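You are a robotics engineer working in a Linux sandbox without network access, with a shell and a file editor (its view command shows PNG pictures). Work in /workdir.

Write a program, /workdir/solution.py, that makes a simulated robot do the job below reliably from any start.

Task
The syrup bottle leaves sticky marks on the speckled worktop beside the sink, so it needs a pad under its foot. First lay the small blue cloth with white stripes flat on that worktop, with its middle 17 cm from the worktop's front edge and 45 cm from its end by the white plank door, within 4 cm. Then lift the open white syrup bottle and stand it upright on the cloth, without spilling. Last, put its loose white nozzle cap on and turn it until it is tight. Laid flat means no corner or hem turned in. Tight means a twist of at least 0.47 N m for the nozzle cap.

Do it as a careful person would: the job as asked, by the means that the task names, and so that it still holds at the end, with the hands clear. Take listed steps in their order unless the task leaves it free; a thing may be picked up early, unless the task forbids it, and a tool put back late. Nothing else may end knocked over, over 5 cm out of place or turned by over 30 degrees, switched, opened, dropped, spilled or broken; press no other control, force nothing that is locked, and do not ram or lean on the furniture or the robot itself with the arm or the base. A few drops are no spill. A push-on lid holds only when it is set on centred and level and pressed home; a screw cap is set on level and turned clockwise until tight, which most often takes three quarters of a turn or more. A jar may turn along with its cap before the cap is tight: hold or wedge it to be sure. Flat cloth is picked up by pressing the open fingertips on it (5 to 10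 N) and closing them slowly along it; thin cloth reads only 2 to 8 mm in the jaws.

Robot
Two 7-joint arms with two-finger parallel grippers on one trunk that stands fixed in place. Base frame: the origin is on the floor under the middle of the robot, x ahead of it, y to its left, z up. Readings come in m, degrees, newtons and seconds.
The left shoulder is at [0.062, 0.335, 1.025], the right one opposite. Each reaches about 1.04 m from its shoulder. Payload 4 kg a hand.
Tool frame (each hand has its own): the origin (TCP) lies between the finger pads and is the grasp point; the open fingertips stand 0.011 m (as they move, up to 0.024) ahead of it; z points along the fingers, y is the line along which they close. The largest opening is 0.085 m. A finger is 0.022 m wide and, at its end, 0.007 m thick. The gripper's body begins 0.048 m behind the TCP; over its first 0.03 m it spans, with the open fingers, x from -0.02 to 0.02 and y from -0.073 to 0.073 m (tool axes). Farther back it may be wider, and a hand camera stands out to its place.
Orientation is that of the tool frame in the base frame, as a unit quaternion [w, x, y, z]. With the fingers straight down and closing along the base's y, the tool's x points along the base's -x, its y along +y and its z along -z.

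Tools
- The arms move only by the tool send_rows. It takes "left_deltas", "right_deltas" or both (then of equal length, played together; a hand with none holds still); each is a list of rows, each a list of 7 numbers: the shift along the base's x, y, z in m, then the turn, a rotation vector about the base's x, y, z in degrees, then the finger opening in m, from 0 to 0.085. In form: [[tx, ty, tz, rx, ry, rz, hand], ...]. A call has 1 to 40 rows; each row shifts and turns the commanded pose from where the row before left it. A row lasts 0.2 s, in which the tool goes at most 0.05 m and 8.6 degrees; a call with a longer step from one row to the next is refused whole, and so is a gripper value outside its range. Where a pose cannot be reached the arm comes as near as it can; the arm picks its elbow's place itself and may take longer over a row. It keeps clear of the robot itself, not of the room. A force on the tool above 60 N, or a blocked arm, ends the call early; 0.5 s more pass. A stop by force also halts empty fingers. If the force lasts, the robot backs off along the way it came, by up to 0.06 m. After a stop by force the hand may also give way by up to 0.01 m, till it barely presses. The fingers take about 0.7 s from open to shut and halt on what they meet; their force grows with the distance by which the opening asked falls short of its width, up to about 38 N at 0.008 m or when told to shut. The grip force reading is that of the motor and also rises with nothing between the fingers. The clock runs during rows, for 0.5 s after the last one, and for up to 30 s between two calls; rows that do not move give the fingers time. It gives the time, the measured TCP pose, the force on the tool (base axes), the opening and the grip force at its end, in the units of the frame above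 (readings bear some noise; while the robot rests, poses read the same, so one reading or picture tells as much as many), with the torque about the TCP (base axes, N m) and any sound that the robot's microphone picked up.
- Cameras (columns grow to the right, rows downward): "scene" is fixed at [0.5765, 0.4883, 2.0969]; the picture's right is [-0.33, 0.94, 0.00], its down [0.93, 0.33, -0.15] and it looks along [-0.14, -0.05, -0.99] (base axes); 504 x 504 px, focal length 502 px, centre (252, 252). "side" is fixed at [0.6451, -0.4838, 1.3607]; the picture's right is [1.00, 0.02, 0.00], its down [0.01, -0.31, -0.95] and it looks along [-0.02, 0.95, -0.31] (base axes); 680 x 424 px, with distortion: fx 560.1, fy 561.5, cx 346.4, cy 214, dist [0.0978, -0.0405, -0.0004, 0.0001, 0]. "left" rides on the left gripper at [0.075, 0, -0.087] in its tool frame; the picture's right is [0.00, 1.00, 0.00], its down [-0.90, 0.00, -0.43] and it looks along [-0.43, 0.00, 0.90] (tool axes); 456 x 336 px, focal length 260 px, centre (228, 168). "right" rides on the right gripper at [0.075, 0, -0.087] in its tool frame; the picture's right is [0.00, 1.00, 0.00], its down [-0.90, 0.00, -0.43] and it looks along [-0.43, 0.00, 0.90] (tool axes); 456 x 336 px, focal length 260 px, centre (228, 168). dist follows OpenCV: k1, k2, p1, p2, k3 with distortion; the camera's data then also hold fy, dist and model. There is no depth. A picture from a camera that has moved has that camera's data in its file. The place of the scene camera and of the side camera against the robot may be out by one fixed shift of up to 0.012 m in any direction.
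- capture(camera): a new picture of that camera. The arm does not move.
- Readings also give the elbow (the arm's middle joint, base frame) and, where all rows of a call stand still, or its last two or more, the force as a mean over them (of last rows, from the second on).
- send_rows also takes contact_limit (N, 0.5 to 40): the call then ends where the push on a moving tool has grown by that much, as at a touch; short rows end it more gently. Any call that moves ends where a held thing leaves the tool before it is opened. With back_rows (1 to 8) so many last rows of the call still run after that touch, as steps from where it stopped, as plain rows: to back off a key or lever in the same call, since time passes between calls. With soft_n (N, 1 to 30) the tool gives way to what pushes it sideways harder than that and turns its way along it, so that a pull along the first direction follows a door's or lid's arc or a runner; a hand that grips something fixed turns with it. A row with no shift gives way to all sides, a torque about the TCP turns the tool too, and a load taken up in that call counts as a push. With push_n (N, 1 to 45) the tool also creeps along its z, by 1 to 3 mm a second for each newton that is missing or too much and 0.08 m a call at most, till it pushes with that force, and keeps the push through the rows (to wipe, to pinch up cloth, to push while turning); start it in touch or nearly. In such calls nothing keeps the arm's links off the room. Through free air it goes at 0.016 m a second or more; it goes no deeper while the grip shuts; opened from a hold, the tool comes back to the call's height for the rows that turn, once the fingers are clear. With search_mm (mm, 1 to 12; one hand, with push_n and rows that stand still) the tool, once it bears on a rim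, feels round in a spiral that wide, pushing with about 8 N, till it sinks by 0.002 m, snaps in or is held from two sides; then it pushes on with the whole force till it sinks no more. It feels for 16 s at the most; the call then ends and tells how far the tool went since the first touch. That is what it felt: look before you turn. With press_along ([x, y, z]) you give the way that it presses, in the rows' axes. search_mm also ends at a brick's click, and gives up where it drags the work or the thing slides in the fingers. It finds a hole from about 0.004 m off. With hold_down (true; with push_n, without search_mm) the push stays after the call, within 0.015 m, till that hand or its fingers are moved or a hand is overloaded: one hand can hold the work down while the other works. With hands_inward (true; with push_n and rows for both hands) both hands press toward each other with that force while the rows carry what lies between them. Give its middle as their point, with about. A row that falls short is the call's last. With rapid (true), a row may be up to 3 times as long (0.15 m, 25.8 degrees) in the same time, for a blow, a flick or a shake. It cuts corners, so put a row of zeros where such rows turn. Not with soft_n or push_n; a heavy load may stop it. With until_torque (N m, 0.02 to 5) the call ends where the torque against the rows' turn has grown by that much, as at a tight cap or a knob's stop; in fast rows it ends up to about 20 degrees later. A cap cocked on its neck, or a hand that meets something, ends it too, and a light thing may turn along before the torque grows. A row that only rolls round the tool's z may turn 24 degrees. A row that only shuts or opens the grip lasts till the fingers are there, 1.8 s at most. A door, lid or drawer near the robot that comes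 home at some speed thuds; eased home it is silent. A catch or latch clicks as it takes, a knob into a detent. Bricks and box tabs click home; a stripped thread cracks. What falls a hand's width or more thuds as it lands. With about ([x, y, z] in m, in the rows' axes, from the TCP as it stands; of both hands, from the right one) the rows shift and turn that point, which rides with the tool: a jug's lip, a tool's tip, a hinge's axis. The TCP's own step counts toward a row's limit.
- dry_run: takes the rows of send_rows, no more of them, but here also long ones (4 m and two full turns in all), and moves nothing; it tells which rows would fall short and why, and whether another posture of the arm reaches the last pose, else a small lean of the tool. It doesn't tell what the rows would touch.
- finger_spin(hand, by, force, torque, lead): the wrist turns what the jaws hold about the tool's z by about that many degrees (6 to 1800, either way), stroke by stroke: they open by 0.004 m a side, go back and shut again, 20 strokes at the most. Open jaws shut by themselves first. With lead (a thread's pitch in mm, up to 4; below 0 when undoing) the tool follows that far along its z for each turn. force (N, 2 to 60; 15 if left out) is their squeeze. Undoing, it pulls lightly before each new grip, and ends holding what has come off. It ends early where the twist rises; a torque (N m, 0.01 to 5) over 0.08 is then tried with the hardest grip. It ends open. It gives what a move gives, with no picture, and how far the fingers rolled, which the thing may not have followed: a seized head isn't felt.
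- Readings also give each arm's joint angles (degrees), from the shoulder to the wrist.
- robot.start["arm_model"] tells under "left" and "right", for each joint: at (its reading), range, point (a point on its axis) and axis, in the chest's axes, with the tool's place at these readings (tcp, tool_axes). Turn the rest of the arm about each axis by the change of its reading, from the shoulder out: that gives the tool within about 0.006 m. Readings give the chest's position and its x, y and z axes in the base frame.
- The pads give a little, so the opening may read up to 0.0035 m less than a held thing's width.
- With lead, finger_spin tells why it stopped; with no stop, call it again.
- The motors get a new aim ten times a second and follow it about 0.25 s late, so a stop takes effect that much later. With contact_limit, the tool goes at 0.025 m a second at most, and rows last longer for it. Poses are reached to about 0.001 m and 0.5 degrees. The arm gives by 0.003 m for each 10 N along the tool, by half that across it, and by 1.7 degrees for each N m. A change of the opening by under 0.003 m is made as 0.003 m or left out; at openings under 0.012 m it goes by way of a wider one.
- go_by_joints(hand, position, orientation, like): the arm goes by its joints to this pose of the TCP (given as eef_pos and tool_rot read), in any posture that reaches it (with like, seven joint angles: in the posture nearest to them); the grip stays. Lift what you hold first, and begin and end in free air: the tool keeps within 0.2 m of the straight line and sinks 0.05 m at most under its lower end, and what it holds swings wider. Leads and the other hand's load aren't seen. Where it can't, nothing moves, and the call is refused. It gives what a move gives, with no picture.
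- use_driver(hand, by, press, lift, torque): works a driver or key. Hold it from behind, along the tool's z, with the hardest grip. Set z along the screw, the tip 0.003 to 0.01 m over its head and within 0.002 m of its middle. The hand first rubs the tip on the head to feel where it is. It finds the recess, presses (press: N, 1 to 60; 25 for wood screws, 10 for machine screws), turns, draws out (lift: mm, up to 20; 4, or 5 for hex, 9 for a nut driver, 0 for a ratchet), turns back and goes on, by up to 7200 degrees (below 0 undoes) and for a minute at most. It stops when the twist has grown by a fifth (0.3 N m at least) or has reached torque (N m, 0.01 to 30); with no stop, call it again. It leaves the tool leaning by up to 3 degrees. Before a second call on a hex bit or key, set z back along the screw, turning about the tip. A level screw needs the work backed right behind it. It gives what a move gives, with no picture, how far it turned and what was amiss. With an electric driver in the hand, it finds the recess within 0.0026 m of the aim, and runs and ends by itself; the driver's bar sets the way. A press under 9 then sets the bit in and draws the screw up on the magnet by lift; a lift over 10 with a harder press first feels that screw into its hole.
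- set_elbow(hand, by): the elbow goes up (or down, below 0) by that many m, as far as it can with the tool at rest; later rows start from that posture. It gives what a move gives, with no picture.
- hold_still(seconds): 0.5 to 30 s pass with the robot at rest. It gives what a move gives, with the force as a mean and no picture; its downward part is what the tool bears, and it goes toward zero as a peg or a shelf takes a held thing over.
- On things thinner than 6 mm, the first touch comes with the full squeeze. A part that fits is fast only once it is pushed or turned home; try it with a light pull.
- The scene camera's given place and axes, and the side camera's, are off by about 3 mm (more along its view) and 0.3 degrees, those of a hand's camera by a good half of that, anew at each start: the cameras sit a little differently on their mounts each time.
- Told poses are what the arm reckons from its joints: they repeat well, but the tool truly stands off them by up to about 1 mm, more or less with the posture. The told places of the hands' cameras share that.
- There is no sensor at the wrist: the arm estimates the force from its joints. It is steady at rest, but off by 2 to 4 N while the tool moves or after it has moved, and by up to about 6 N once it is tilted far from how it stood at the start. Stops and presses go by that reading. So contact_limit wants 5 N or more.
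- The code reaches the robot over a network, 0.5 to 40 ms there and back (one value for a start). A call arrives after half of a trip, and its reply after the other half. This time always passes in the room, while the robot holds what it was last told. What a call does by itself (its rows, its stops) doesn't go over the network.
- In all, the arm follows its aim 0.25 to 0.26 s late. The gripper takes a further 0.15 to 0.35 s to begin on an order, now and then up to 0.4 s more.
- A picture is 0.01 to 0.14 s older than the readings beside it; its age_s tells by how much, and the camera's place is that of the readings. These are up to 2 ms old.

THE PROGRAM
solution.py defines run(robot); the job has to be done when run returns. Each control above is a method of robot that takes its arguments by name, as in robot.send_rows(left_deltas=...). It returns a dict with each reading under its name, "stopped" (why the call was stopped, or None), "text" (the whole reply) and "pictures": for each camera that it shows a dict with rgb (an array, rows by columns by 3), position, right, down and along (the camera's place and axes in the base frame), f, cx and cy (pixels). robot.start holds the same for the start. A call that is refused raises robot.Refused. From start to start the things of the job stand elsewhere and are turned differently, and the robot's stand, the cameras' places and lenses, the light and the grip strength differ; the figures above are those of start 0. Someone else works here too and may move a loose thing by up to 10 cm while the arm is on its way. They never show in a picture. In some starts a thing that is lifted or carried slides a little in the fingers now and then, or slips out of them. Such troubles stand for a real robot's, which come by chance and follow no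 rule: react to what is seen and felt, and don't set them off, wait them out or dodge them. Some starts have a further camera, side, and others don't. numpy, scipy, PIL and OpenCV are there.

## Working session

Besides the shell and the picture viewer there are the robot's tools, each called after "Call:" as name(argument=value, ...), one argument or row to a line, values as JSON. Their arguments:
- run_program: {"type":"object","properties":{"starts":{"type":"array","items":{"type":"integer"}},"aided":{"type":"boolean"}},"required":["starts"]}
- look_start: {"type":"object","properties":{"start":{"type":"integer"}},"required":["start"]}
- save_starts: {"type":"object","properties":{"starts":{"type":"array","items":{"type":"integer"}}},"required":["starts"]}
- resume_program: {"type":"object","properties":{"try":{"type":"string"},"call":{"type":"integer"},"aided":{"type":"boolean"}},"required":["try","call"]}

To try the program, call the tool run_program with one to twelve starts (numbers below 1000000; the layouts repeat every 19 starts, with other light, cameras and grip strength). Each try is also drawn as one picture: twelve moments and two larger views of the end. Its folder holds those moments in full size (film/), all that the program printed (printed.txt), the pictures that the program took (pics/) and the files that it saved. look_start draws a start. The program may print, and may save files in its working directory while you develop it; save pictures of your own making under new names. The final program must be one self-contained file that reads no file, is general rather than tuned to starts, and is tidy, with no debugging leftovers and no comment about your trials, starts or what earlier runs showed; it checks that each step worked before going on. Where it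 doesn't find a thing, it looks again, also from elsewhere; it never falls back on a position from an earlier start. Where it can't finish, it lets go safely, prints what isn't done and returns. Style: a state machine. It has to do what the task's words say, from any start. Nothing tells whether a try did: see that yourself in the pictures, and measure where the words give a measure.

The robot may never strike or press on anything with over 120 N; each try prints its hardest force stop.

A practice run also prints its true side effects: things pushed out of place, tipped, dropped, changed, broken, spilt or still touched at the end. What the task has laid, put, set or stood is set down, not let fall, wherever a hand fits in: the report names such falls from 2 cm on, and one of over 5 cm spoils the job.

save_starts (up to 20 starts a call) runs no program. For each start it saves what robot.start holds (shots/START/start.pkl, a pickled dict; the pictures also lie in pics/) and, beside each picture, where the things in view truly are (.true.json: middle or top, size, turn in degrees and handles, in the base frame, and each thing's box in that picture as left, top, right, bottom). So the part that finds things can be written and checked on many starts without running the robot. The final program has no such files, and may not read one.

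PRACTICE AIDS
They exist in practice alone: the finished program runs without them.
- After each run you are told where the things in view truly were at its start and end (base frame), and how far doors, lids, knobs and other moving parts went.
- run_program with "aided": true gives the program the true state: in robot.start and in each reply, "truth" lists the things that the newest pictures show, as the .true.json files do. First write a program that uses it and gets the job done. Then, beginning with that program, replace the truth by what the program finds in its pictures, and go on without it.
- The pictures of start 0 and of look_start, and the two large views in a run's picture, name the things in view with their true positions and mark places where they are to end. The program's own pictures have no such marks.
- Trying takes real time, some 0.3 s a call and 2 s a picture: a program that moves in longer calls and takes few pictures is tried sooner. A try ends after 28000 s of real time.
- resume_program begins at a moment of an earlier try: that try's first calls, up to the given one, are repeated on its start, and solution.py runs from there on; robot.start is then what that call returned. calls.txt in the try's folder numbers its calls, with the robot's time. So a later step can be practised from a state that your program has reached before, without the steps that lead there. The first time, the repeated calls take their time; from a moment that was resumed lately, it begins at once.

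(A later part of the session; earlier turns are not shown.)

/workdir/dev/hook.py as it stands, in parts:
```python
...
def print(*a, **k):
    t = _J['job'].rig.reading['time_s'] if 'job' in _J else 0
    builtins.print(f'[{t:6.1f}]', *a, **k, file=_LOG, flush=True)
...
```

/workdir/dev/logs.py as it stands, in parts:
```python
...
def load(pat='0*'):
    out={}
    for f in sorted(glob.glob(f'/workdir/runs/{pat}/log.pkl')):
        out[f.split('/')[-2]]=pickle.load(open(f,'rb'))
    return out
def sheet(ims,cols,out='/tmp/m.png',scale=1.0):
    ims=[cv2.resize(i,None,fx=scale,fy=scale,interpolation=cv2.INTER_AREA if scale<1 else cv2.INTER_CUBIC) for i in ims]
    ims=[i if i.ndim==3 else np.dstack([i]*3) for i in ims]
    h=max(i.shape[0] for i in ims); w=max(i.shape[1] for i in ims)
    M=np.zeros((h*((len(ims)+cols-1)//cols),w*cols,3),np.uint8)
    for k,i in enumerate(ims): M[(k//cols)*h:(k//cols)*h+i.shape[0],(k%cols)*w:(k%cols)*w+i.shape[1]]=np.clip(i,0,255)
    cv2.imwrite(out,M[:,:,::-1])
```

```bash
cd /workdir/runs; ls; cat 010_start20/log.txt; ls 010_start20; cat 010_start20/printed.txt
```

```text
002_start0
003_start0
004_start0
005_start0
006_start0
007_start1
007_start2
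007_start3
007_start4
007_start5
007_start6
008_start10
008_start11
008_start12
008_start13
008_start14
008_start15
008_start16
008_start17
008_start18
008_start7
008_start8
008_start9
009_start9
010_start20
010_start28
[   0.0] MEASURE_WORKTOP | look# 0 cloth None bottle None cap None floor None w 0.085 err [0. 0.]
[   3.5]    look 0 {'cloth': ([0.654, 0.397, 0.911], None, None), 'bottle': ([0.455, 0.571, 0.983], -73.0, 0), 'cap': ([0.43, 0.26, 0.94], 90.0, 0)}
[   6.7]    look 1 {'cloth': ([0.654, 0.397, 0.911], None, None), 'bottle': ([0.455, 0.571, 0.983], -73.0, 0), 'cap': ([0.43, 0.26, 0.94], 90.0, 0)}
[   8.2]    look 2 {'cloth': ([0.654, 0.397, 0.911], None, None), 'bottle': ([0.455, 0.571, 0.983], -73.0, 0), 'cap': ([0.43, 0.26, 0.94], 90.0, 0)}
[   8.2] ASSESS | look# 3 cloth None bottle None cap None floor 0.916 w 0.085 err [0. 0.]
[  10.7]    look 3 {'cloth': ([0.654, 0.397, 0.911], None, None), 'bottle': ([0.455, 0.571, 0.983], -73.0, 0), 'cap': ([0.43, 0.26, 0.94], 90.0, 0)}
[  13.7]    look 4 {'cloth': ([0.654, 0.397, 0.911], None, None), 'bottle': ([0.455, 0.571, 0.983], -73.0, 0), 'cap': ([0.43, 0.26, 0.94], 90.0, 0)}
[  13.7] PLAN_SLIDE | look# 5 cloth None bottle (array([0.4546, 0.5708]), -75.0) cap [0.4312 0.259 ] floor 0.916 w 0.085 err [0. 0.]
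[  17.3]    look 5 {'cloth': ([0.654, 0.397, 0.911], None, None), 'bottle': ([0.455, 0.571, 0.983], -73.0, 0), 'cap': ([0.43, 0.26, 0.94], 90.0, 0)}
[  17.3] SLIDE_CLOTH | look# 6 cloth [0.6543 0.3963] bottle (array([0.4546, 0.5708]), -75.0) cap [0.4312 0.259 ] floor 0.916 w 0.085 err [0. 0.]
[  20.5]    look 6 {'cloth': ([0.654, 0.397, 0.911], None, None), 'bottle': ([0.455, 0.571, 0.983], -73.0, 0), 'cap': ([0.43, 0.26, 0.94], 90.0, 0)}
[  35.7] PLAN_SLIDE | look# 7 cloth [0.447 0.419] bottle (array([0.4546, 0.5708]), -75.0) cap [0.4312 0.259 ] floor 0.9098 w 0.085 err [0. 0.]
[  37.1]    look 7 {'cloth': ([0.448, 0.419, 0.911], None, None), 'bottle': ([0.455, 0.571, 0.983], -73.0, 0), 'cap': ([0.43, 0.26, 0.94], 90.0, 0)}
[  37.1] GRIP_BOTTLE | look# 8 cloth [0.4484 0.4175] bottle (array([0.4546, 0.5708]), -75.0) cap [0.4312 0.259 ] floor 0.9098 w 0.085 err [0. 0.]
[  38.5]    look 8 {'cloth': ([0.448, 0.419, 0.911], None, None), 'bottle': ([0.455, 0.571, 0.983], -73.0, 0), 'cap': ([0.43, 0.26, 0.94], 90.0, 0)}
[  40.8]    look 9 {'cloth': ([0.448, 0.419, 0.911], None, None), 'bottle': ([0.455, 0.571, 0.983], -73.0, 0), 'cap': ([0.43, 0.26, 0.94], 90.0, 0)}
[  42.2]    look 10 {'cloth': ([0.448, 0.419, 0.911], None, None), 'bottle': ([0.455, 0.571, 0.983], -73.0, 0), 'cap': ([0.43, 0.26, 0.94], 90.0, 0)}
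[  46.8] CARRY_BOTTLE | look# 11 cloth [0.4484 0.4175] bottle (array([0.4546, 0.571 ]), -70.0) cap [0.4312 0.259 ] floor 0.9098 w 0.0269 err [0. 0.]
[  58.5] CHECK_BOTTLE | look# 11 cloth [0.4484 0.4175] bottle (array([0.4484, 0.4175]), -117.10279198933921) cap [0.4312 0.259 ] floor 0.9098 w 0.085 err [0. 0.]
[  59.6]    look 11 {'cloth': ([0.448, 0.419, 0.911], None, None), 'bottle': ([0.449, 0.418, 0.984], -120.0, 0), 'cap': ([0.43, 0.26, 0.94], 90.0, 0)}
[  62.7]    look 12 {'cloth': ([0.448, 0.419, 0.911], None, None), 'bottle': ([0.449, 0.418, 0.984], -120.0, 0), 'cap': ([0.43, 0.26, 0.94], 90.0, 0)}
[  68.6]    look 13 {'cloth': ([0.448, 0.419, 0.911], None, None), 'bottle': ([0.449, 0.418, 0.984], -120.0, 0), 'cap': ([0.43, 0.26, 0.94], 90.0, 0)}
[  68.6] GRIP_CAP | look# 14 cloth [0.4487 0.4179] bottle (array([0.4479, 0.4183]), 60.0) cap [0.4312 0.259 ] floor 0.9098 w 0.085 err [-0.0006 -0.0003]
[  71.0]    look 14 {'cloth': ([0.448, 0.419, 0.911], None, None), 'bottle': ([0.449, 0.418, 0.984], -120.0, 0), 'cap': ([0.43, 0.26, 0.94], 90.0, 0)}
[  72.3]    look 15 {'cloth': ([0.448, 0.419, 0.911], None, None), 'bottle': ([0.449, 0.418, 0.984], -120.0, 0), 'cap': ([0.43, 0.26, 0.94], 90.0, 0)}
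[  82.5]    look 16 {'cloth': ([0.448, 0.419, 0.911], None, None), 'bottle': ([0.449, 0.418, 0.984], -120.0, 0), 'cap': ([0.43, 0.259, 0.94], 90.0, 0)}
[  82.5] HOLD_BOTTLE | look# 17 cloth [0.4487 0.4179] bottle (array([0.4479, 0.4183]), 60.0) cap [0.431  0.2587] floor 0.9098 w 0.0335 err [-0.0006 -0.0003]
[  87.0]    look 17 {'cloth': ([0.448, 0.419, 0.911], None, None), 'bottle': ([0.449, 0.418, 0.984], -120.0, 0), 'cap': ([0.393, 0.405, 1.118], 113.0, 12)}
[ 101.8] SEAT_CAP | look# 18 cloth [0.4487 0.4179] bottle (array([0.4479, 0.4181]), 60.0) cap [0.431  0.2587] floor 0.9098 w 0.0335 err [-0.0006 -0.0003]
[ 102.9]    look 18 {'cloth': ([0.448, 0.419, 0.911], None, None), 'bottle': ([0.449, 0.419, 0.984], -120.0, 0), 'cap': ([0.391, 0.426, 1.117], 93.0, 12)}
[ 103.9]    look 19 {'cloth': ([0.448, 0.419, 0.911], None, None), 'bottle': ([0.449, 0.418, 0.984], -120.0, 0), 'cap': ([0.447, 0.418, 1.107], 93.0, 0)}
[ 103.9] slid [ 0.0001 -0.0004]
[ 105.9] depth 0.0004785577114425621
[ 124.1]    ! send_rows ['the left tool went since the first touch: [0.0002, -0.0019, 0.0002]']
[ 124.1] depth after search 0.013078557711442507
[ 124.1] TIGHTEN | look# 20 cloth [0.4487 0.4179] bottle (array([0.4483, 0.4183]), 61.0) cap [0.431  0.2587] floor 0.9098 w 0.0335 err [-0.0006 -0.0003]
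[ 158.8]    ! finger_spin ['fingers rolled: 332.0', 'strokes: 4', 'stopped: the twist at the wrist rose to the torque asked for']
[ 158.8] ['fingers rolled: 332.0', 'strokes: 4', 'stopped: the twist at the wrist rose to the torque asked for'] 0.0034000000000000696
[ 164.0] twist 0.33 0.22
[ 165.1] twist 0.52 0.38
[ 166.2] twist 0.5 0.31
[ 167.3] twist 0.53 0.32
[ 168.5] twist 0.54 0.32
[ 169.6] twist 0.6 0.38
[ 170.7] twist 0.85 0.64
[ 170.7] LET_GO | look# 20 cloth [0.4487 0.4179] bottle (array([0.4483, 0.4183]), 61.0) cap [0.431  0.2587] floor 0.9098 w 0.0343 err [-0.0006 -0.0003]
[ 179.7] FINAL_CHECK | look# 20 cloth [0.4487 0.4179] bottle (array([0.4483, 0.4183]), 61.0) cap [0.431  0.2587] floor 0.9098 w 0.085 err [-0.0006 -0.0003]
[ 184.4]    look 20 {'cloth': ([0.45, 0.418, 0.911], None, None), 'bottle': ([0.448, 0.417, 0.984], -129.0, 0), 'cap': ([0.448, 0.417, 1.07], 92.0, 0)}
[ 184.4] final [0.4493 0.4167] Cloth(middle=array([0.4501, 0.4163]), outline=array([[0.381 , 0.3522],
       [0.5121, 0.3453],
       [0.5192, 0.4804],
       [0.3881, 0.4873]]), whole=True, flat=True)
[ 184.4] The job is done.
[ 184.4] goal [0.447 0.419]
calls.txt
film
film.png
log.pkl
log.txt
pics
printed.txt
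solution.py
```

```bash
cd /workdir/runs; cat 010_start28/log.txt | grep -v '   look '; cat /workdir/dev/logs.py /workdir/dev/vis.py
```

```text
[   0.0] MEASURE_WORKTOP | look# 0 cloth None bottle None cap None floor None w 0.0853 err [0. 0.]
[   7.8] ASSESS | look# 3 cloth None bottle None cap None floor 0.909 w 0.0853 err [0. 0.]
[  15.1] PLAN_SLIDE | look# 5 cloth None bottle (array([0.6344, 0.5236]), 3.0) cap [0.5324 0.2581] floor 0.909 w 0.0853 err [0. 0.]
[  17.9] SLIDE_CLOTH | look# 6 cloth [0.7555 0.395 ] bottle (array([0.6344, 0.5236]), 3.0) cap [0.5324 0.2581] floor 0.909 w 0.0853 err [0. 0.]
[  34.9] PLAN_SLIDE | look# 7 cloth [0.549 0.423] bottle (array([0.6344, 0.5236]), 3.0) cap [0.5324 0.2581] floor 0.9102 w 0.0853 err [0. 0.]
[  36.0] GRIP_BOTTLE | look# 8 cloth [0.5477 0.4249] bottle (array([0.6344, 0.5236]), 3.0) cap [0.5324 0.2581] floor 0.9102 w 0.0853 err [0. 0.]
[  45.6] CARRY_BOTTLE | look# 11 cloth [0.5477 0.4249] bottle (array([0.6338, 0.5236]), 6.0) cap [0.5324 0.2581] floor 0.9102 w 0.0265 err [0. 0.]
[  57.8] CHECK_BOTTLE | look# 11 cloth [0.5477 0.4249] bottle (array([0.5477, 0.4249]), 57.46764374630479) cap [0.5324 0.2581] floor 0.9102 w 0.0848 err [0. 0.]
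[  67.9] GRIP_CAP | look# 14 cloth [0.5479 0.425 ] bottle (array([0.5467, 0.4233]), 58.0) cap [0.5324 0.2581] floor 0.9102 w 0.0848 err [-0.0017 -0.0013]
[  84.5] HOLD_BOTTLE | look# 17 cloth [0.5479 0.425 ] bottle (array([0.5467, 0.4233]), 58.0) cap [0.5304 0.2593] floor 0.9102 w 0.034 err [-0.0017 -0.0013]
[ 102.9] SEAT_CAP | look# 18 cloth [0.5479 0.425 ] bottle (array([0.5469, 0.4221]), 56.0) cap [0.5304 0.2593] floor 0.9102 w 0.034 err [-0.0017 -0.0013]
[ 106.6] slid [-0.  0.]
[ 109.4] depth 0.013099099864993136
[ 109.4] TIGHTEN | look# 20 cloth [0.5479 0.425 ] bottle (array([0.5485, 0.4223]), 58.0) cap [0.5304 0.2593] floor 0.9102 w 0.034 err [-0.0017 -0.0013]
[ 142.7]    ! finger_spin ['fingers rolled: 322.0', 'strokes: 4', 'stopped: the twist at the wrist rose to the torque asked for']
[ 142.7] ['fingers rolled: 322.0', 'strokes: 4', 'stopped: the twist at the wrist rose to the torque asked for'] 0.0040000000000000036
[ 147.9] twist 0.65 0.5
[ 149.0] twist 0.84 0.75
[ 149.0] LET_GO | look# 20 cloth [0.5479 0.425 ] bottle (array([0.5485, 0.4223]), 58.0) cap [0.5304 0.2593] floor 0.9102 w 0.0345 err [-0.0017 -0.0013]
[ 157.6] FINAL_CHECK | look# 20 cloth [0.5479 0.425 ] bottle (array([0.5485, 0.4223]), 58.0) cap [0.5304 0.2593] floor 0.9102 w 0.0853 err [-0.0017 -0.0013]
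[ 162.1] final [0.5494 0.4222] Cloth(middle=array([0.5451, 0.4259]), outline=array([[0.4764, 0.3633],
       [0.6075, 0.357 ],
       [0.6138, 0.4885],
       [0.4827, 0.4947]]), whole=True, flat=True)
[ 162.1] The job is done.
[ 162.1] goal [0.549 0.423]
import pickle,glob,numpy as np,cv2
def load(pat='0*'):
    out={}
    for f in sorted(glob.glob(f'/workdir/runs/{pat}/log.pkl')):
        out[f.split('/')[-2]]=pickle.load(open(f,'rb'))
    return out
def sheet(ims,cols,out='/tmp/m.png',scale=1.0):
    ims=[cv2.resize(i,None,fx=scale,fy=scale,interpolation=cv2.INTER_AREA if scale<1 else cv2.INTER_CUBIC) for i in ims]
    ims=[i if i.ndim==3 else np.dstack([i]*3) for i in ims]
    h=max(i.shape[0] for i in ims); w=max(i.shape[1] for i in ims)
    M=np.zeros((h*((len(ims)+cols-1)//cols),w*cols,3),np.uint8)
    for k,i in enumerate(ims): M[(k//cols)*h:(k//cols)*h+i.shape[0],(k%cols)*w:(k%cols)*w+i.shape[1]]=np.clip(i,0,255)
    cv2.imwrite(out,M[:,:,::-1])
exec(open('/workdir/dev/p1_head.py').read()+open('/workdir/dev/p2_vision.py').read())
from logs import *
np.set_printoptions(precision=1,suppress=True,linewidth=170)
def mk(e):
    s=e['state']; h=e['cam']; w,x,y,z=s[h+'_tool_rot']
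    return View(e['pic'],np.array(s[h+'_eef_pos']),Rotation.from_quat([x,y,z,w]).as_matrix(),s[h+'_gripper_width'],np.zeros(3))
def get(log,tag): return [e for e in log if e['tag']==tag]
def T(e,k): return np.array(e['truth'][k]['centre'][:2])
CL,BO,CA='dish cloth','syrup bottle','nozzle cap'
def mm(v): return None if v is None else (np.array(v)*1000).round(1).tolist()
def truetop(log):
    t=log[0]['truth']['left counter worktop']['top']; return Worktop(np.array([t[0]-0.298,t[1]+0.348]),0,0.91)
```

```bash
cd /workdir/dev; python3 -c "
from logs import *
L=load('010*')
for k,l in L.items():
    print(k,l[-1]['truth']['nozzle cap'], l[-1]['truth']['syrup bottle'])
l=L['010_start20']
sheet([e['pic']['rgb'] for e in l[9:21]],4,scale=0.8)
"; cat /workdir/runs/010_start20/calls.txt | tail -32 | cut -c1-200
```

```text
010_start20 {'name': 'nozzle cap', 'centre': [0.448, 0.417, 1.07], 'size': [0.034, 0.034, 0.06], 'yaw': 92.0, 'tilt': 0, 'foot_top_z': [1.04, 1.1]} {'name': 'syrup bottle', 'centre': [0.448, 0.417, 0.984], 'size': [0.085, 0.053, 0.146], 'yaw': -129.0, 'tilt': 0, 'foot_top_z': [0.911, 1.057]}
010_start28 {'name': 'nozzle cap', 'centre': [0.548, 0.422, 1.07], 'size': [0.034, 0.034, 0.06], 'yaw': 93.0, 'tilt': 0, 'foot_top_z': [1.04, 1.1]} {'name': 'syrup bottle', 'centre': [0.548, 0.423, 0.984], 'size': [0.085, 0.053, 0.146], 'yaw': 55.0, 'tilt': 0, 'foot_top_z': [0.911, 1.057]}
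64 87.0 s capture
65 95.3 s go_by_joints
66 96.6 s send_rows
67 98.7 s send_rows
68 100.6 s send_rows
69 101.8 s send_rows
70 102.9 s send_rows
71 102.9 s capture
72 103.9 s send_rows
73 103.9 s capture
74 105.9 s send_rows
75 124.1 s send_rows
76 125.2 s send_rows
77 158.8 s finger_spin
78 160.6 s send_rows
79 161.7 s send_rows
80 162.8 s send_rows
81 164.0 s send_rows
82 165.1 s send_rows
83 166.2 s send_rows
84 167.3 s send_rows
85 168.5 s send_rows
86 169.6 s send_rows
87 170.7 s send_rows
88 172.1 s send_rows
89 173.6 s send_rows
90 174.9 s send_rows
91 176.3 s send_rows
92 178.2 s send_rows
93 179.7 s send_rows
94 184.4 s send_rows
95 184.5 s capture
```

View /tmp/m.png

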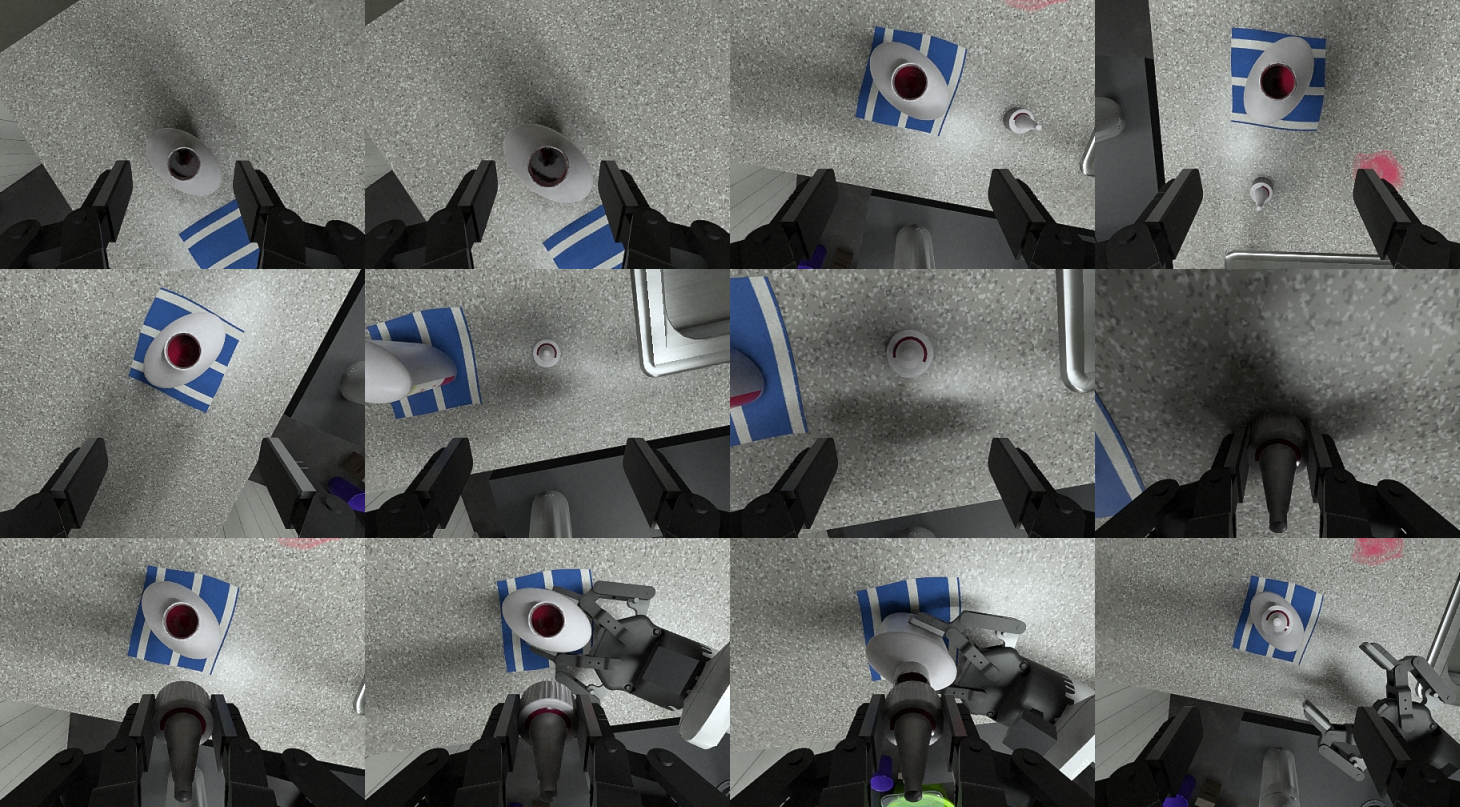

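Call:
run_program(
  starts=[100,101,102,103,104,105,106,107,108,109,110,111],
  aided=true,
)

```text
start 100: the program ran to its end; ended at 169 s after 93 calls; force stops 0; side effects: none; picture: runs/011_start100/film.png
truly, at the start (base frame, m): dish cloth middle [0.754, 0.347, 0.911], its own corners [[0.691, 0.415, 0.913], [0.689, 0.29, 0.912], [0.813, 0.281, 0.911], [0.816, 0.407, 0.912]], 100% lying open; left counter worktop top [0.688, 0.468, 0.91], turned -90.0 degrees; syrup bottle middle [0.617, 0.628, 0.983], turned 45.0 degrees; nozzle cap middle [0.53, 0.21, 0.94], turned 90.0 degrees
truly, at the end (base frame, m): dish cloth middle [0.548, 0.372, 0.911], its own corners [[0.487, 0.441, 0.913], [0.482, 0.316, 0.912], [0.606, 0.305, 0.911], [0.611, 0.43, 0.912]], 100% lying open; left counter worktop top [0.688, 0.468, 0.91], turned -90.0 degrees; syrup bottle middle [0.548, 0.375, 0.984], turned 54.0 degrees; nozzle cap middle [0.548, 0.375, 1.07], turned 95.0 degrees
truly, parts that move: second light switch rocker turns from -7 (shut) to 7 (open) degrees: 7 at the start, 7 to 7 on the way, 7 at the end; light switch rocker turns from -7 (shut) to 7 (open) degrees: 7 at the start, 7 to 7 on the way, 7 at the end; fridge switch rocker turns from -7 (shut) to 7 (open) degrees: 7 at the start, 7 to 7 on the way, 7 at the end

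start 101: the program ran to its end; ended at 300 s after 204 calls; force stops 0; side effects: none; picture: runs/011_start101/film.png
truly, at the start (base frame, m): dish cloth middle [0.653, 0.397, 0.911], its own corners [[0.591, 0.465, 0.913], [0.588, 0.34, 0.912], [0.713, 0.332, 0.911], [0.715, 0.457, 0.912]], 100% lying open; left counter worktop top [0.588, 0.518, 0.91], turned -90.0 degrees; syrup bottle middle [0.405, 0.558, 0.983], turned 161.0 degrees; nozzle cap middle [0.43, 0.26, 0.94], turned 90.0 degrees; plug middle [0.822, 0.061, 0.926], turned -90.0 degrees
truly, at the end (base frame, m): dish cloth middle [0.449, 0.422, 0.911], its own corners [[0.386, 0.489, 0.913], [0.384, 0.364, 0.912], [0.509, 0.356, 0.911], [0.51, 0.482, 0.912]], 100% lying open; left counter worktop top [0.588, 0.518, 0.91], turned -90.0 degrees; syrup bottle middle [0.45, 0.422, 0.984], turned -127.0 degrees; nozzle cap middle [0.45, 0.422, 1.07], turned 92.0 degrees
truly, parts that move: second light switch rocker turns from -7 (shut) to 7 (open) degrees: 7 at the start, 7 to 7 on the way, 7 at the end; light switch rocker turns from -7 (shut) to 7 (open) degrees: 7 at the start, 7 to 7 on the way, 7 at the end; fridge switch rocker turns from -7 (shut) to 7 (open) degrees: 7 at the start, 7 to 7 on the way, 7 at the end

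start 102: the program ran to its end; ended at 179 s after 93 calls; force stops 0; side effects: none; picture: runs/011_start102/film.png
truly, at the start (base frame, m): dish cloth middle [0.754, 0.397, 0.911], its own corners [[0.691, 0.465, 0.913], [0.689, 0.34, 0.912], [0.813, 0.331, 0.911], [0.816, 0.457, 0.912]], 100% lying open; left counter worktop top [0.688, 0.518, 0.91], turned -90.0 degrees; syrup bottle middle [0.483, 0.594, 0.983], turned 46.0 degrees; nozzle cap middle [0.53, 0.26, 0.94], turned 90.0 degrees
truly, at the end (base frame, m): dish cloth middle [0.545, 0.422, 0.911], its own corners [[0.482, 0.489, 0.913], [0.48, 0.363, 0.912], [0.605, 0.356, 0.911], [0.606, 0.482, 0.912]], 100% lying open; left counter worktop top [0.688, 0.518, 0.91], turned -90.0 degrees; syrup bottle middle [0.545, 0.419, 0.984], turned 47.0 degrees; nozzle cap middle [0.545, 0.419, 1.07], turned 91.0 degrees
truly, parts that move: second light switch rocker turns from -7 (shut) to 7 (open) degrees: 7 at the start, 7 to 7 on the way, 7 at the end; light switch rocker turns from -7 (shut) to 7 (open) degrees: 7 at the start, 7 to 7 on the way, 7 at the end; fridge switch rocker turns from -7 (shut) to 7 (open) degrees: 7 at the start, 7 to 7 on the way, 7 at the end

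start 103: the program ran to its end; ended at 188 s after 113 calls; force stops 0; side effects: none; picture: runs/011_start103/film.png
truly, at the start (base frame, m): dish cloth middle [0.704, 0.397, 0.911], its own corners [[0.641, 0.465, 0.913], [0.639, 0.34, 0.912], [0.763, 0.331, 0.911], [0.766, 0.457, 0.912]], 100% lying open; left counter worktop top [0.638, 0.518, 0.91], turned -90.0 degrees; syrup bottle middle [0.51, 0.546, 0.983], turned 85.0 degrees; nozzle cap middle [0.48, 0.26, 0.94], turned 90.0 degrees
truly, at the end (base frame, m): dish cloth middle [0.495, 0.421, 0.911], its own corners [[0.433, 0.488, 0.913], [0.431, 0.363, 0.912], [0.555, 0.355, 0.911], [0.557, 0.481, 0.912]], 100% lying open; left counter worktop top [0.638, 0.518, 0.91], turned -90.0 degrees; syrup bottle middle [0.495, 0.421, 0.984], turned 52.0 degrees; nozzle cap middle [0.495, 0.421, 1.07], turned 90.0 degrees

start 104: the program ran to its end; ended at 213 s after 176 calls; force stops 0; side effects: none; picture: runs/011_start104/film.png
truly, at the start (base frame, m): dish cloth middle [0.753, 0.397, 0.911], its own corners [[0.691, 0.465, 0.913], [0.688, 0.34, 0.912], [0.813, 0.332, 0.911], [0.815, 0.457, 0.912]], 100% lying open; left counter worktop top [0.688, 0.518, 0.91], turned -90.0 degrees; syrup bottle middle [0.632, 0.525, 0.983], turned 4.0 degrees; nozzle cap middle [0.53, 0.26, 0.94], turned 90.0 degrees
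truly, at the end (base frame, m): dish cloth middle [0.547, 0.419, 0.911], its own corners [[0.484, 0.487, 0.913], [0.482, 0.362, 0.912], [0.606, 0.353, 0.911], [0.609, 0.478, 0.912]], 100% lying open; left counter worktop top [0.688, 0.518, 0.91], turned -90.0 degrees; syrup bottle middle [0.691, 0.396, 0.983], turned 57.0 degrees; nozzle cap middle [0.53, 0.26, 0.94], turned 90.0 degrees
truly, parts that move: second light switch rocker turns from -7 (shut) to 7 (open) degrees: 7 at the start, 7 to 7 on the way, 7 at the end

start 105: the program ran to its end; ended at 174 s after 93 calls; force stops 0; side effects: none; picture: runs/011_start105/film.png
truly, at the start (base frame, m): dish cloth middle [0.704, 0.347, 0.911], its own corners [[0.641, 0.415, 0.913], [0.639, 0.29, 0.912], [0.763, 0.281, 0.911], [0.766, 0.407, 0.912]], 100% lying open; left counter worktop top [0.638, 0.468, 0.91], turned -90.0 degrees; syrup bottle middle [0.512, 0.603, 0.983], turned -8.0 degrees; nozzle cap middle [0.48, 0.21, 0.94], turned 90.0 degrees; tap spout middle [0.8, -0.179, 1.182], turned to 0.0 degrees (shut 0.0, open 60.0)
truly, at the end (base frame, m): dish cloth middle [0.496, 0.372, 0.911], its own corners [[0.432, 0.438, 0.913], [0.432, 0.313, 0.912], [0.557, 0.307, 0.911], [0.557, 0.433, 0.912]], 100% lying open; left counter worktop top [0.638, 0.468, 0.91], turned -90.0 degrees; syrup bottle middle [0.496, 0.373, 0.984], turned 49.0 degrees; nozzle cap middle [0.496, 0.373, 1.07], turned 95.0 degrees
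truly, parts that move: tap spout turns from 0 (shut) to 60 (open) degrees: 0 at the start, 0 to 0 on the way, 0 at the end

start 106: the program ran to its end; ended at 173 s after 100 calls; force stops 0; side effects: none; picture: runs/011_start106/film.png
truly, at the start (base frame, m): dish cloth middle [0.753, 0.347, 0.911], its own corners [[0.691, 0.415, 0.913], [0.689, 0.29, 0.912], [0.813, 0.282, 0.911], [0.815, 0.407, 0.912]], 100% lying open; left counter worktop top [0.688, 0.468, 0.91], turned -90.0 degrees; syrup bottle middle [0.562, 0.62, 0.983], turned -78.0 degrees; nozzle cap middle [0.53, 0.21, 0.94], turned 90.0 degrees
truly, at the end (base frame, m): dish cloth middle [0.545, 0.37, 0.911], its own corners [[0.481, 0.437, 0.913], [0.48, 0.312, 0.912], [0.605, 0.305, 0.911], [0.606, 0.43, 0.912]], 100% lying open; left counter worktop top [0.688, 0.468, 0.91], turned -90.0 degrees; syrup bottle middle [0.545, 0.367, 0.984], turned -136.0 degrees; nozzle cap middle [0.545, 0.367, 1.07], turned 88.0 degrees
truly, parts that move: fridge switch rocker turns from -7 (shut) to 7 (open) degrees: 7 at the start, 7 to 7 on the way, 7 at the end

start 107: the program ran to its end; ended at 195 s after 115 calls; force stops 0; side effects: none; picture: runs/011_start107/film.png
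truly, at the start (base frame, m): dish cloth middle [0.704, 0.397, 0.911], its own corners [[0.641, 0.465, 0.913], [0.639, 0.34, 0.912], [0.763, 0.331, 0.911], [0.766, 0.457, 0.912]], 100% lying open; left counter worktop top [0.638, 0.518, 0.91], turned -90.0 degrees; syrup bottle middle [0.56, 0.611, 0.983], turned -149.0 degrees; nozzle cap middle [0.48, 0.26, 0.94], turned 90.0 degrees
truly, at the end (base frame, m): dish cloth middle [0.493, 0.426, 0.911], its own corners [[0.432, 0.494, 0.913], [0.428, 0.369, 0.912], [0.552, 0.359, 0.911], [0.556, 0.485, 0.912]], 100% lying open; left counter worktop top [0.638, 0.518, 0.91], turned -90.0 degrees; syrup bottle middle [0.494, 0.423, 0.984], turned -132.0 degrees; nozzle cap middle [0.494, 0.423, 1.07], turned 90.0 degrees

start 108: the program ran to its end; ended at 218 s after 143 calls; force stops 0; side effects: none; picture: runs/011_start108/film.png
truly, at the start (base frame, m): dish cloth middle [0.704, 0.397, 0.911], its own corners [[0.641, 0.465, 0.913], [0.639, 0.34, 0.912], [0.763, 0.331, 0.911], [0.766, 0.457, 0.912]], 100% lying open; left counter worktop top [0.638, 0.518, 0.91], turned -90.0 degrees; syrup bottle middle [0.481, 0.534, 0.983], turned -43.0 degrees; nozzle cap middle [0.48, 0.26, 0.94], turned 90.0 degrees
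truly, at the end (base frame, m): dish cloth middle [0.496, 0.422, 0.911], its own corners [[0.434, 0.49, 0.911], [0.43, 0.365, 0.912], [0.555, 0.355, 0.911], [0.558, 0.481, 0.912]], 100% lying open; left counter worktop top [0.638, 0.518, 0.91], turned -90.0 degrees; syrup bottle middle [0.495, 0.421, 0.984], turned -129.0 degrees; nozzle cap middle [0.495, 0.422, 1.07], turned 91.0 degrees
truly, parts that move: second light switch rocker turns from -7 (shut) to 7 (open) degrees: 7 at the start, 7 to 7 on the way, 7 at the end; light switch rocker turns from -7 (shut) to 7 (open) degrees: 7 at the start, 7 to 7 on the way, 7 at the end

start 109: the program ran to its end; ended at 169 s after 93 calls; force stops 0; side effects: none; picture: runs/011_start109/film.png
truly, at the start (base frame, m): dish cloth middle [0.704, 0.347, 0.911], its own corners [[0.641, 0.415, 0.913], [0.639, 0.29, 0.912], [0.763, 0.281, 0.911], [0.766, 0.407, 0.912]], 100% lying open; left counter worktop top [0.638, 0.468, 0.91], turned -90.0 degrees; syrup bottle middle [0.653, 0.513, 0.983], turned -143.0 degrees; nozzle cap middle [0.48, 0.21, 0.94], turned 90.0 degrees
truly, at the end (base frame, m): dish cloth middle [0.491, 0.372, 0.911], its own corners [[0.427, 0.438, 0.913], [0.428, 0.313, 0.912], [0.552, 0.307, 0.911], [0.552, 0.433, 0.912]], 100% lying open; left counter worktop top [0.638, 0.468, 0.91], turned -90.0 degrees; syrup bottle middle [0.492, 0.37, 0.984], turned -125.0 degrees; nozzle cap middle [0.492, 0.37, 1.07], turned 94.0 degrees
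truly, parts that move: fridge switch rocker turns from -7 (shut) to 7 (open) degrees: 7 at the start, 7 to 7 on the way, 7 at the end

start 110: the program ran to its end; ended at 180 s after 101 calls; force stops 0; side effects: none; picture: runs/011_start110/film.png
truly, at the start (base frame, m): dish cloth middle [0.753, 0.447, 0.911], its own corners [[0.691, 0.515, 0.913], [0.688, 0.39, 0.912], [0.813, 0.382, 0.911], [0.815, 0.507, 0.912]], 100% lying open; left counter worktop top [0.688, 0.568, 0.91], turned -90.0 degrees; syrup bottle middle [0.527, 0.683, 0.983], turned -60.0 degrees; nozzle cap middle [0.53, 0.31, 0.94], turned 90.0 degrees; tap spout middle [0.85, -0.079, 1.182], turned to 0.0 degrees (shut 0.0, open 60.0)
truly, at the end (base frame, m): dish cloth middle [0.553, 0.472, 0.911], its own corners [[0.494, 0.542, 0.913], [0.486, 0.417, 0.912], [0.61, 0.403, 0.911], [0.618, 0.529, 0.912]], 100% lying open; left counter worktop top [0.688, 0.568, 0.91], turned -90.0 degrees; syrup bottle middle [0.556, 0.47, 0.984], turned -126.0 degrees; nozzle cap middle [0.556, 0.47, 1.07], turned 88.0 degrees
truly, parts that move: tap spout turns from 0 (shut) to 60 (open) degrees: 0 at the start, 0 to 0 on the way, 0 at the end; fridge switch rocker turns from -7 (shut) to 7 (open) degrees: 7 at the start, 7 to 7 on the way, 7 at the end

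start 111: the program ran to its end; ended at 169 s after 93 calls; force stops 0; side effects: none; picture: runs/011_start111/film.png
truly, at the start (base frame, m): dish cloth middle [0.703, 0.347, 0.911], its own corners [[0.641, 0.415, 0.913], [0.639, 0.29, 0.912], [0.763, 0.282, 0.911], [0.765, 0.407, 0.912]], 100% lying open; left counter worktop top [0.638, 0.468, 0.91], turned -90.0 degrees; syrup bottle middle [0.552, 0.544, 0.983], turned 30.0 degrees; nozzle cap middle [0.48, 0.21, 0.94], turned 90.0 degrees; tap spout middle [0.8, -0.179, 1.182], turned to 0.0 degrees (shut 0.0, open 60.0)
truly, at the end (base frame, m): dish cloth middle [0.497, 0.371, 0.911], its own corners [[0.434, 0.438, 0.913], [0.433, 0.313, 0.912], [0.558, 0.306, 0.911], [0.559, 0.432, 0.912]], 100% lying open; left counter worktop top [0.638, 0.468, 0.91], turned -90.0 degrees; syrup bottle middle [0.499, 0.37, 0.984], turned 55.0 degrees; nozzle cap middle [0.499, 0.37, 1.07], turned 91.0 degrees
truly, parts that move: tap spout turns from 0 (shut) to 60 (open) degrees: 0 at the start, 0 to 0 on the way, 0 at the end; fridge switch rocker turns from -7 (shut) to 7 (open) degrees: 7 at the start, 7 to 7 on the way, 7 at the end
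```

```bash
cd /workdir/runs; for s in 101 104; do echo == $s; cut -c1-210 011_start$s/log.txt | grep -v '   look ' ; done
```

```text
== 101
[   0.0] MEASURE_WORKTOP | look# 0 cloth None bottle None cap None floor None w 0.0851 err [0. 0.]
[   8.1] ASSESS | look# 3 cloth None bottle None cap None floor 0.911 w 0.0851 err [0. 0.]
[  13.7] PLAN_SLIDE | look# 5 cloth None bottle (array([0.4034, 0.558 ]), -19.0) cap [0.4307 0.26  ] floor 0.911 w 0.0851 err [0. 0.]
[  16.7] SLIDE_CLOTH | look# 6 cloth [0.6532 0.3975] bottle (array([0.4034, 0.558 ]), -19.0) cap [0.4307 0.26  ] floor 0.911 w 0.0851 err [0. 0.]
[  33.7] PLAN_SLIDE | look# 7 cloth [0.449 0.421] bottle (array([0.4034, 0.558 ]), -19.0) cap [0.4307 0.26  ] floor 0.91 w 0.0851 err [0. 0.]
[  35.1] SLIDE_CLOTH | look# 8 cloth [0.4484 0.4197] bottle (array([0.4034, 0.558 ]), -19.0) cap [0.4307 0.26  ] floor 0.91 w 0.0851 err [0. 0.]
[  48.7] PLAN_SLIDE | look# 9 cloth [0.449 0.421] bottle (array([0.4034, 0.558 ]), -19.0) cap [0.4307 0.26  ] floor 0.91 w 0.0851 err [0. 0.]
[  50.8] SLIDE_CLOTH | look# 10 cloth [0.4485 0.4208] bottle (array([0.4034, 0.558 ]), -19.0) cap [0.4307 0.26  ] floor 0.91 w 0.0851 err [0. 0.]
[  63.3] PLAN_SLIDE | look# 11 cloth [0.449 0.421] bottle (array([0.4034, 0.558 ]), -19.0) cap [0.4307 0.26  ] floor 0.91 w 0.0851 err [0. 0.]
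[  64.4] SLIDE_CLOTH | look# 12 cloth [0.4485 0.4207] bottle (array([0.4034, 0.558 ]), -19.0) cap [0.4307 0.26  ] floor 0.91 w 0.0851 err [0. 0.]
[  77.0] PLAN_SLIDE | look# 13 cloth [0.449 0.421] bottle (array([0.4034, 0.558 ]), -19.0) cap [0.4307 0.26  ] floor 0.91 w 0.0851 err [0. 0.]
[  78.1] SLIDE_CLOTH | look# 14 cloth [0.4478 0.42  ] bottle (array([0.4034, 0.558 ]), -19.0) cap [0.4307 0.26  ] floor 0.91 w 0.0851 err [0. 0.]
[  91.1] PLAN_SLIDE | look# 15 cloth [0.449 0.421] bottle (array([0.4034, 0.558 ]), -19.0) cap [0.4307 0.26  ] floor 0.91 w 0.0851 err [0. 0.]
[  92.6] SLIDE_CLOTH | look# 16 cloth [0.4486 0.4209] bottle (array([0.4034, 0.558 ]), -19.0) cap [0.4307 0.26  ] floor 0.91 w 0.0851 err [0. 0.]
[ 105.8] PLAN_SLIDE | look# 17 cloth [0.449 0.421] bottle (array([0.4034, 0.558 ]), -19.0) cap [0.4307 0.26  ] floor 0.91 w 0.0851 err [0. 0.]
[ 106.9] GRIP_BOTTLE | look# 18 cloth [0.4492 0.4215] bottle (array([0.4034, 0.558 ]), -19.0) cap [0.4307 0.26  ] floor 0.91 w 0.0851 err [0. 0.]
[ 116.8] CARRY_BOTTLE | look# 21 cloth [0.4492 0.4215] bottle (array([0.4032, 0.558 ]), -21.0) cap [0.4307 0.26  ] floor 0.91 w 0.0263 err [0. 0.]
[ 131.4] CHECK_BOTTLE | look# 21 cloth [0.4492 0.4215] bottle (array([0.4492, 0.4215]), 62.986035449011354) cap [0.4307 0.26  ] floor 0.91 w 0.0851 err [0. 0.]
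[ 135.7] PLAN_SLIDE | look# 23 cloth [0.4491 0.4206] bottle (array([0.447 , 0.4225]), 64.0) cap [0.4307 0.26  ] floor 0.91 w 0.0851 err [0. 0.]
[ 136.5] GRIP_BOTTLE | look# 24 cloth [0.4493 0.4208] bottle (array([0.447 , 0.4225]), 64.0) cap [0.4307 0.26  ] floor 0.91 w 0.0851 err [0. 0.]
[ 145.2] CARRY_BOTTLE | look# 27 cloth [0.4493 0.4208] bottle (array([0.4474, 0.4223]), 66.0) cap [0.4307 0.26  ] floor 0.91 w 0.0266 err [0. 0.]
[ 157.3] PLAN_SLIDE | look# 28 cloth [0.4493 0.4208] bottle (array([0.4484, 0.5646]), 64.0) cap [0.4307 0.26  ] floor 0.91 w 0.0851 err [0. 0.]
[ 158.8] GRIP_BOTTLE | look# 29 cloth [0.4493 0.4208] bottle (array([0.4484, 0.5646]), 64.0) cap [0.4307 0.26  ] floor 0.91 w 0.0851 err [0. 0.]
[ 168.9] CARRY_BOTTLE | look# 32 cloth [0.4493 0.4208] bottle (array([0.4484, 0.5644]), 65.0) cap [0.4307 0.26  ] floor 0.91 w 0.0266 err [0. 0.]
[ 179.9] CHECK_BOTTLE | look# 32 cloth [0.4493 0.4208] bottle (array([0.4493, 0.4208]), 62.963003399011995) cap [0.4307 0.26  ] floor 0.91 w 0.0851 err [0. 0.]
[ 189.6] GRIP_CAP | look# 35 cloth [0.4493 0.4215] bottle (array([0.4495, 0.4215]), 62.0) cap [0.4307 0.26  ] floor 0.91 w 0.0851 err [0.0004 0.0007]
[ 205.1] HOLD_BOTTLE | look# 38 cloth [0.4493 0.4215] bottle (array([0.4495, 0.4215]), 62.0) cap [0.4307 0.2597] floor 0.91 w 0.0337 err [0.0004 0.0007]
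[ 225.8] SEAT_CAP | look# 39 cloth [0.4493 0.4215] bottle (array([0.4491, 0.4211]), 62.0) cap [0.4307 0.2597] floor 0.91 w 0.0337 err [0.0004 0.0007]
[ 231.0] slid [-0.0002 -0.0001]
[ 233.1] depth -0.0004238958778681745
[ 239.4]    ! send_rows ['the left tool went since the first touch: [0.0006, 0.0016, -0.0127]', 'stopped in row 5 (left hand): it sank and bears again, or is held from two sides; the commanded pose is now the m
[ 239.4] depth after search 0.012476104122131737
[ 239.4] TIGHTEN | look# 41 cloth [0.4493 0.4215] bottle (array([0.4497, 0.4213]), 62.0) cap [0.4307 0.2597] floor 0.91 w 0.0337 err [0.0004 0.0007]
[ 273.0]    ! finger_spin ['fingers rolled: 332.0', 'strokes: 4', 'stopped: the twist at the wrist rose to the torque asked for']
[ 273.0] ['fingers rolled: 332.0', 'strokes: 4', 'stopped: the twist at the wrist rose to the torque asked for'] 0.0034000000000000696
[ 278.4] twist 0.3 0.36
[ 279.6] twist 0.69 0.59
[ 280.7] twist 0.69 0.55
[ 281.9] twist 0.61 0.59
[ 283.0] twist 0.59 0.54
[ 284.1] twist 0.68 0.61
[ 285.3] twist 0.66 0.72
[ 286.4] twist 0.77 0.78
[ 286.4] LET_GO | look# 41 cloth [0.4493 0.4215] bottle (array([0.4497, 0.4213]), 62.0) cap [0.4307 0.2597] floor 0.91 w 0.0344 err [0.0004 0.0007]
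[ 295.3] FINAL_CHECK | look# 41 cloth [0.4493 0.4215] bottle (array([0.4497, 0.4213]), 62.0) cap [0.4307 0.2597] floor 0.91 w 0.0851 err [0.0004 0.0007]
[ 300.1] final [0.4509 0.4215] Cloth(middle=array([0.4493, 0.4208]), outline=array([[0.3855, 0.354 ],
       [0.513 , 0.354 ],
       [0.513 , 0.4875],
       [0.3855, 0.4875]]), whole=True, flat=False)
[ 300.1] The job is done.
[ 300.1] goal [0.449 0.421]
== 104
[   0.0] MEASURE_WORKTOP | look# 0 cloth None bottle None cap None floor None w 0.0853 err [0. 0.]
[   7.9] ASSESS | look# 3 cloth None bottle None cap None floor 0.91 w 0.0853 err [0. 0.]
[  13.6] PLAN_SLIDE | look# 5 cloth None bottle (array([0.6312, 0.5248]), 5.0) cap [0.5311 0.2595] floor 0.91 w 0.0853 err [0. 0.]
[  16.3] SLIDE_CLOTH | look# 6 cloth [0.7545 0.3968] bottle (array([0.6312, 0.5248]), 5.0) cap [0.5311 0.2595] floor 0.91 w 0.0853 err [0. 0.]
[  33.6] PLAN_SLIDE | look# 7 cloth [0.5468 0.4186] bottle (array([0.6312, 0.5248]), 5.0) cap [0.5311 0.2595] floor 0.9103 w 0.0853 err [0. 0.]
[  34.7] SLIDE_CLOTH | look# 8 cloth [0.544  0.4179] bottle (array([0.6312, 0.5248]), 5.0) cap [0.5311 0.2595] floor 0.9103 w 0.0853 err [0. 0.]
[  47.0] PLAN_SLIDE | look# 9 cloth [0.5468 0.4186] bottle (array([0.6312, 0.5248]), 5.0) cap [0.5311 0.2595] floor 0.9103 w 0.0853 err [0. 0.]
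[  48.3] SLIDE_CLOTH | look# 10 cloth [0.546  0.4193] bottle (array([0.6312, 0.5248]), 5.0) cap [0.5311 0.2595] floor 0.9103 w 0.0853 err [0. 0.]
[  61.7] PLAN_SLIDE | look# 11 cloth [0.5468 0.4186] bottle (array([0.6312, 0.5248]), 5.0) cap [0.5311 0.2595] floor 0.9103 w 0.0853 err [0. 0.]
[  63.8] GRIP_BOTTLE | look# 12 cloth [0.5471 0.4193] bottle (array([0.6312, 0.5248]), 5.0) cap [0.5311 0.2595] floor 0.9103 w 0.0853 err [0. 0.]
[  73.4] CARRY_BOTTLE | look# 15 cloth [0.5471 0.4193] bottle (array([0.6312, 0.525 ]), 5.0) cap [0.5311 0.2595] floor 0.9103 w 0.0265 err [0. 0.]
[  85.2] CHECK_BOTTLE | look# 15 cloth [0.5471 0.4193] bottle (array([0.5471, 0.4193]), 57.30530437828537) cap [0.5311 0.2595] floor 0.9103 w 0.0848 err [0. 0.]
[  88.6] PLAN_SLIDE | look# 17 cloth [0.547  0.4182] bottle (array([0.5471, 0.4171]), 56.0) cap [0.5311 0.2595] floor 0.9103 w 0.0848 err [0. 0.]
[  89.3] GRIP_BOTTLE | look# 18 cloth [0.5472 0.4178] bottle (array([0.5471, 0.4171]), 56.0) cap [0.5311 0.2595] floor 0.9103 w 0.0848 err [0. 0.]
[  97.3] CARRY_BOTTLE | look# 21 cloth [0.5472 0.4178] bottle (array([0.5469, 0.4171]), 56.0) cap [0.5311 0.2595] floor 0.9103 w 0.0265 err [0. 0.]
[ 109.7] PLAN_SLIDE | look# 22 cloth [0.5472 0.4178] bottle (array([0.6908, 0.3955]), 56.0) cap [0.5311 0.2595] floor 0.9103 w 0.0848 err [0. 0.]
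[ 111.2] SLIDE_CLOTH | look# 23 cloth [0.5471 0.4179] bottle (array([0.6908, 0.3955]), 56.0) cap [0.5311 0.2595] floor 0.9103 w 0.0848 err [0. 0.]
[ 125.5] PLAN_SLIDE | look# 24 cloth [0.5468 0.4186] bottle (array([0.6908, 0.3955]), 56.0) cap [0.5311 0.2595] floor 0.9103 w 0.0848 err [0. 0.]
[ 128.4] SLIDE_CLOTH | look# 25 cloth [0.5475 0.4193] bottle (array([0.6908, 0.3955]), 56.0) cap [0.5311 0.2595] floor 0.9103 w 0.0848 err [0. 0.]
[ 141.2] PLAN_SLIDE | look# 26 cloth [0.5468 0.4186] bottle (array([0.6908, 0.3955]), 56.0) cap [0.5311 0.2595] floor 0.9103 w 0.0848 err [0. 0.]
[ 142.9] SLIDE_CLOTH | look# 27 cloth [0.5459 0.418 ] bottle (array([0.6908, 0.3955]), 56.0) cap [0.5311 0.2595] floor 0.9103 w 0.0848 err [0. 0.]
[ 155.7] PLAN_SLIDE | look# 28 cloth [0.5468 0.4186] bottle (array([0.6908, 0.3955]), 56.0) cap [0.5311 0.2595] floor 0.9103 w 0.0853 err [0. 0.]
[ 157.0] SLIDE_CLOTH | look# 29 cloth [0.546  0.4182] bottle (array([0.6908, 0.3955]), 56.0) cap [0.5311 0.2595] floor 0.9103 w 0.0853 err [0. 0.]
[ 169.6] PLAN_SLIDE | look# 30 cloth [0.5468 0.4186] bottle (array([0.6908, 0.3955]), 56.0) cap [0.5311 0.2595] floor 0.9103 w 0.0853 err [0. 0.]
[ 170.8] SLIDE_CLOTH | look# 31 cloth [0.5462 0.4181] bottle (array([0.6908, 0.3955]), 56.0) cap [0.5311 0.2595] floor 0.9103 w 0.0853 err [0. 0.]
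[ 183.6] PLAN_SLIDE | look# 32 cloth [0.5468 0.4186] bottle (array([0.6908, 0.3955]), 56.0) cap [0.5311 0.2595] floor 0.9103 w 0.0853 err [0. 0.]
[ 185.1] SLIDE_CLOTH | look# 33 cloth [0.5472 0.4183] bottle (array([0.6908, 0.3955]), 56.0) cap [0.5311 0.2595] floor 0.9103 w 0.0853 err [0. 0.]
[ 198.2] PLAN_SLIDE | look# 34 cloth [0.5468 0.4186] bottle (array([0.6908, 0.3955]), 56.0) cap [0.5311 0.2595] floor 0.9103 w 0.0853 err [0. 0.]
[ 200.1] SLIDE_CLOTH | look# 35 cloth [0.5471 0.4189] bottle (array([0.6908, 0.3955]), 56.0) cap [0.5311 0.2595] floor 0.9103 w 0.0853 err [0. 0.]
[ 212.6] Giving up: PLAN_SLIDE keeps coming round
[ 213.3] Not done: cloth laid, cap tight
[ 213.3] goal [0.5468 0.4186]
```

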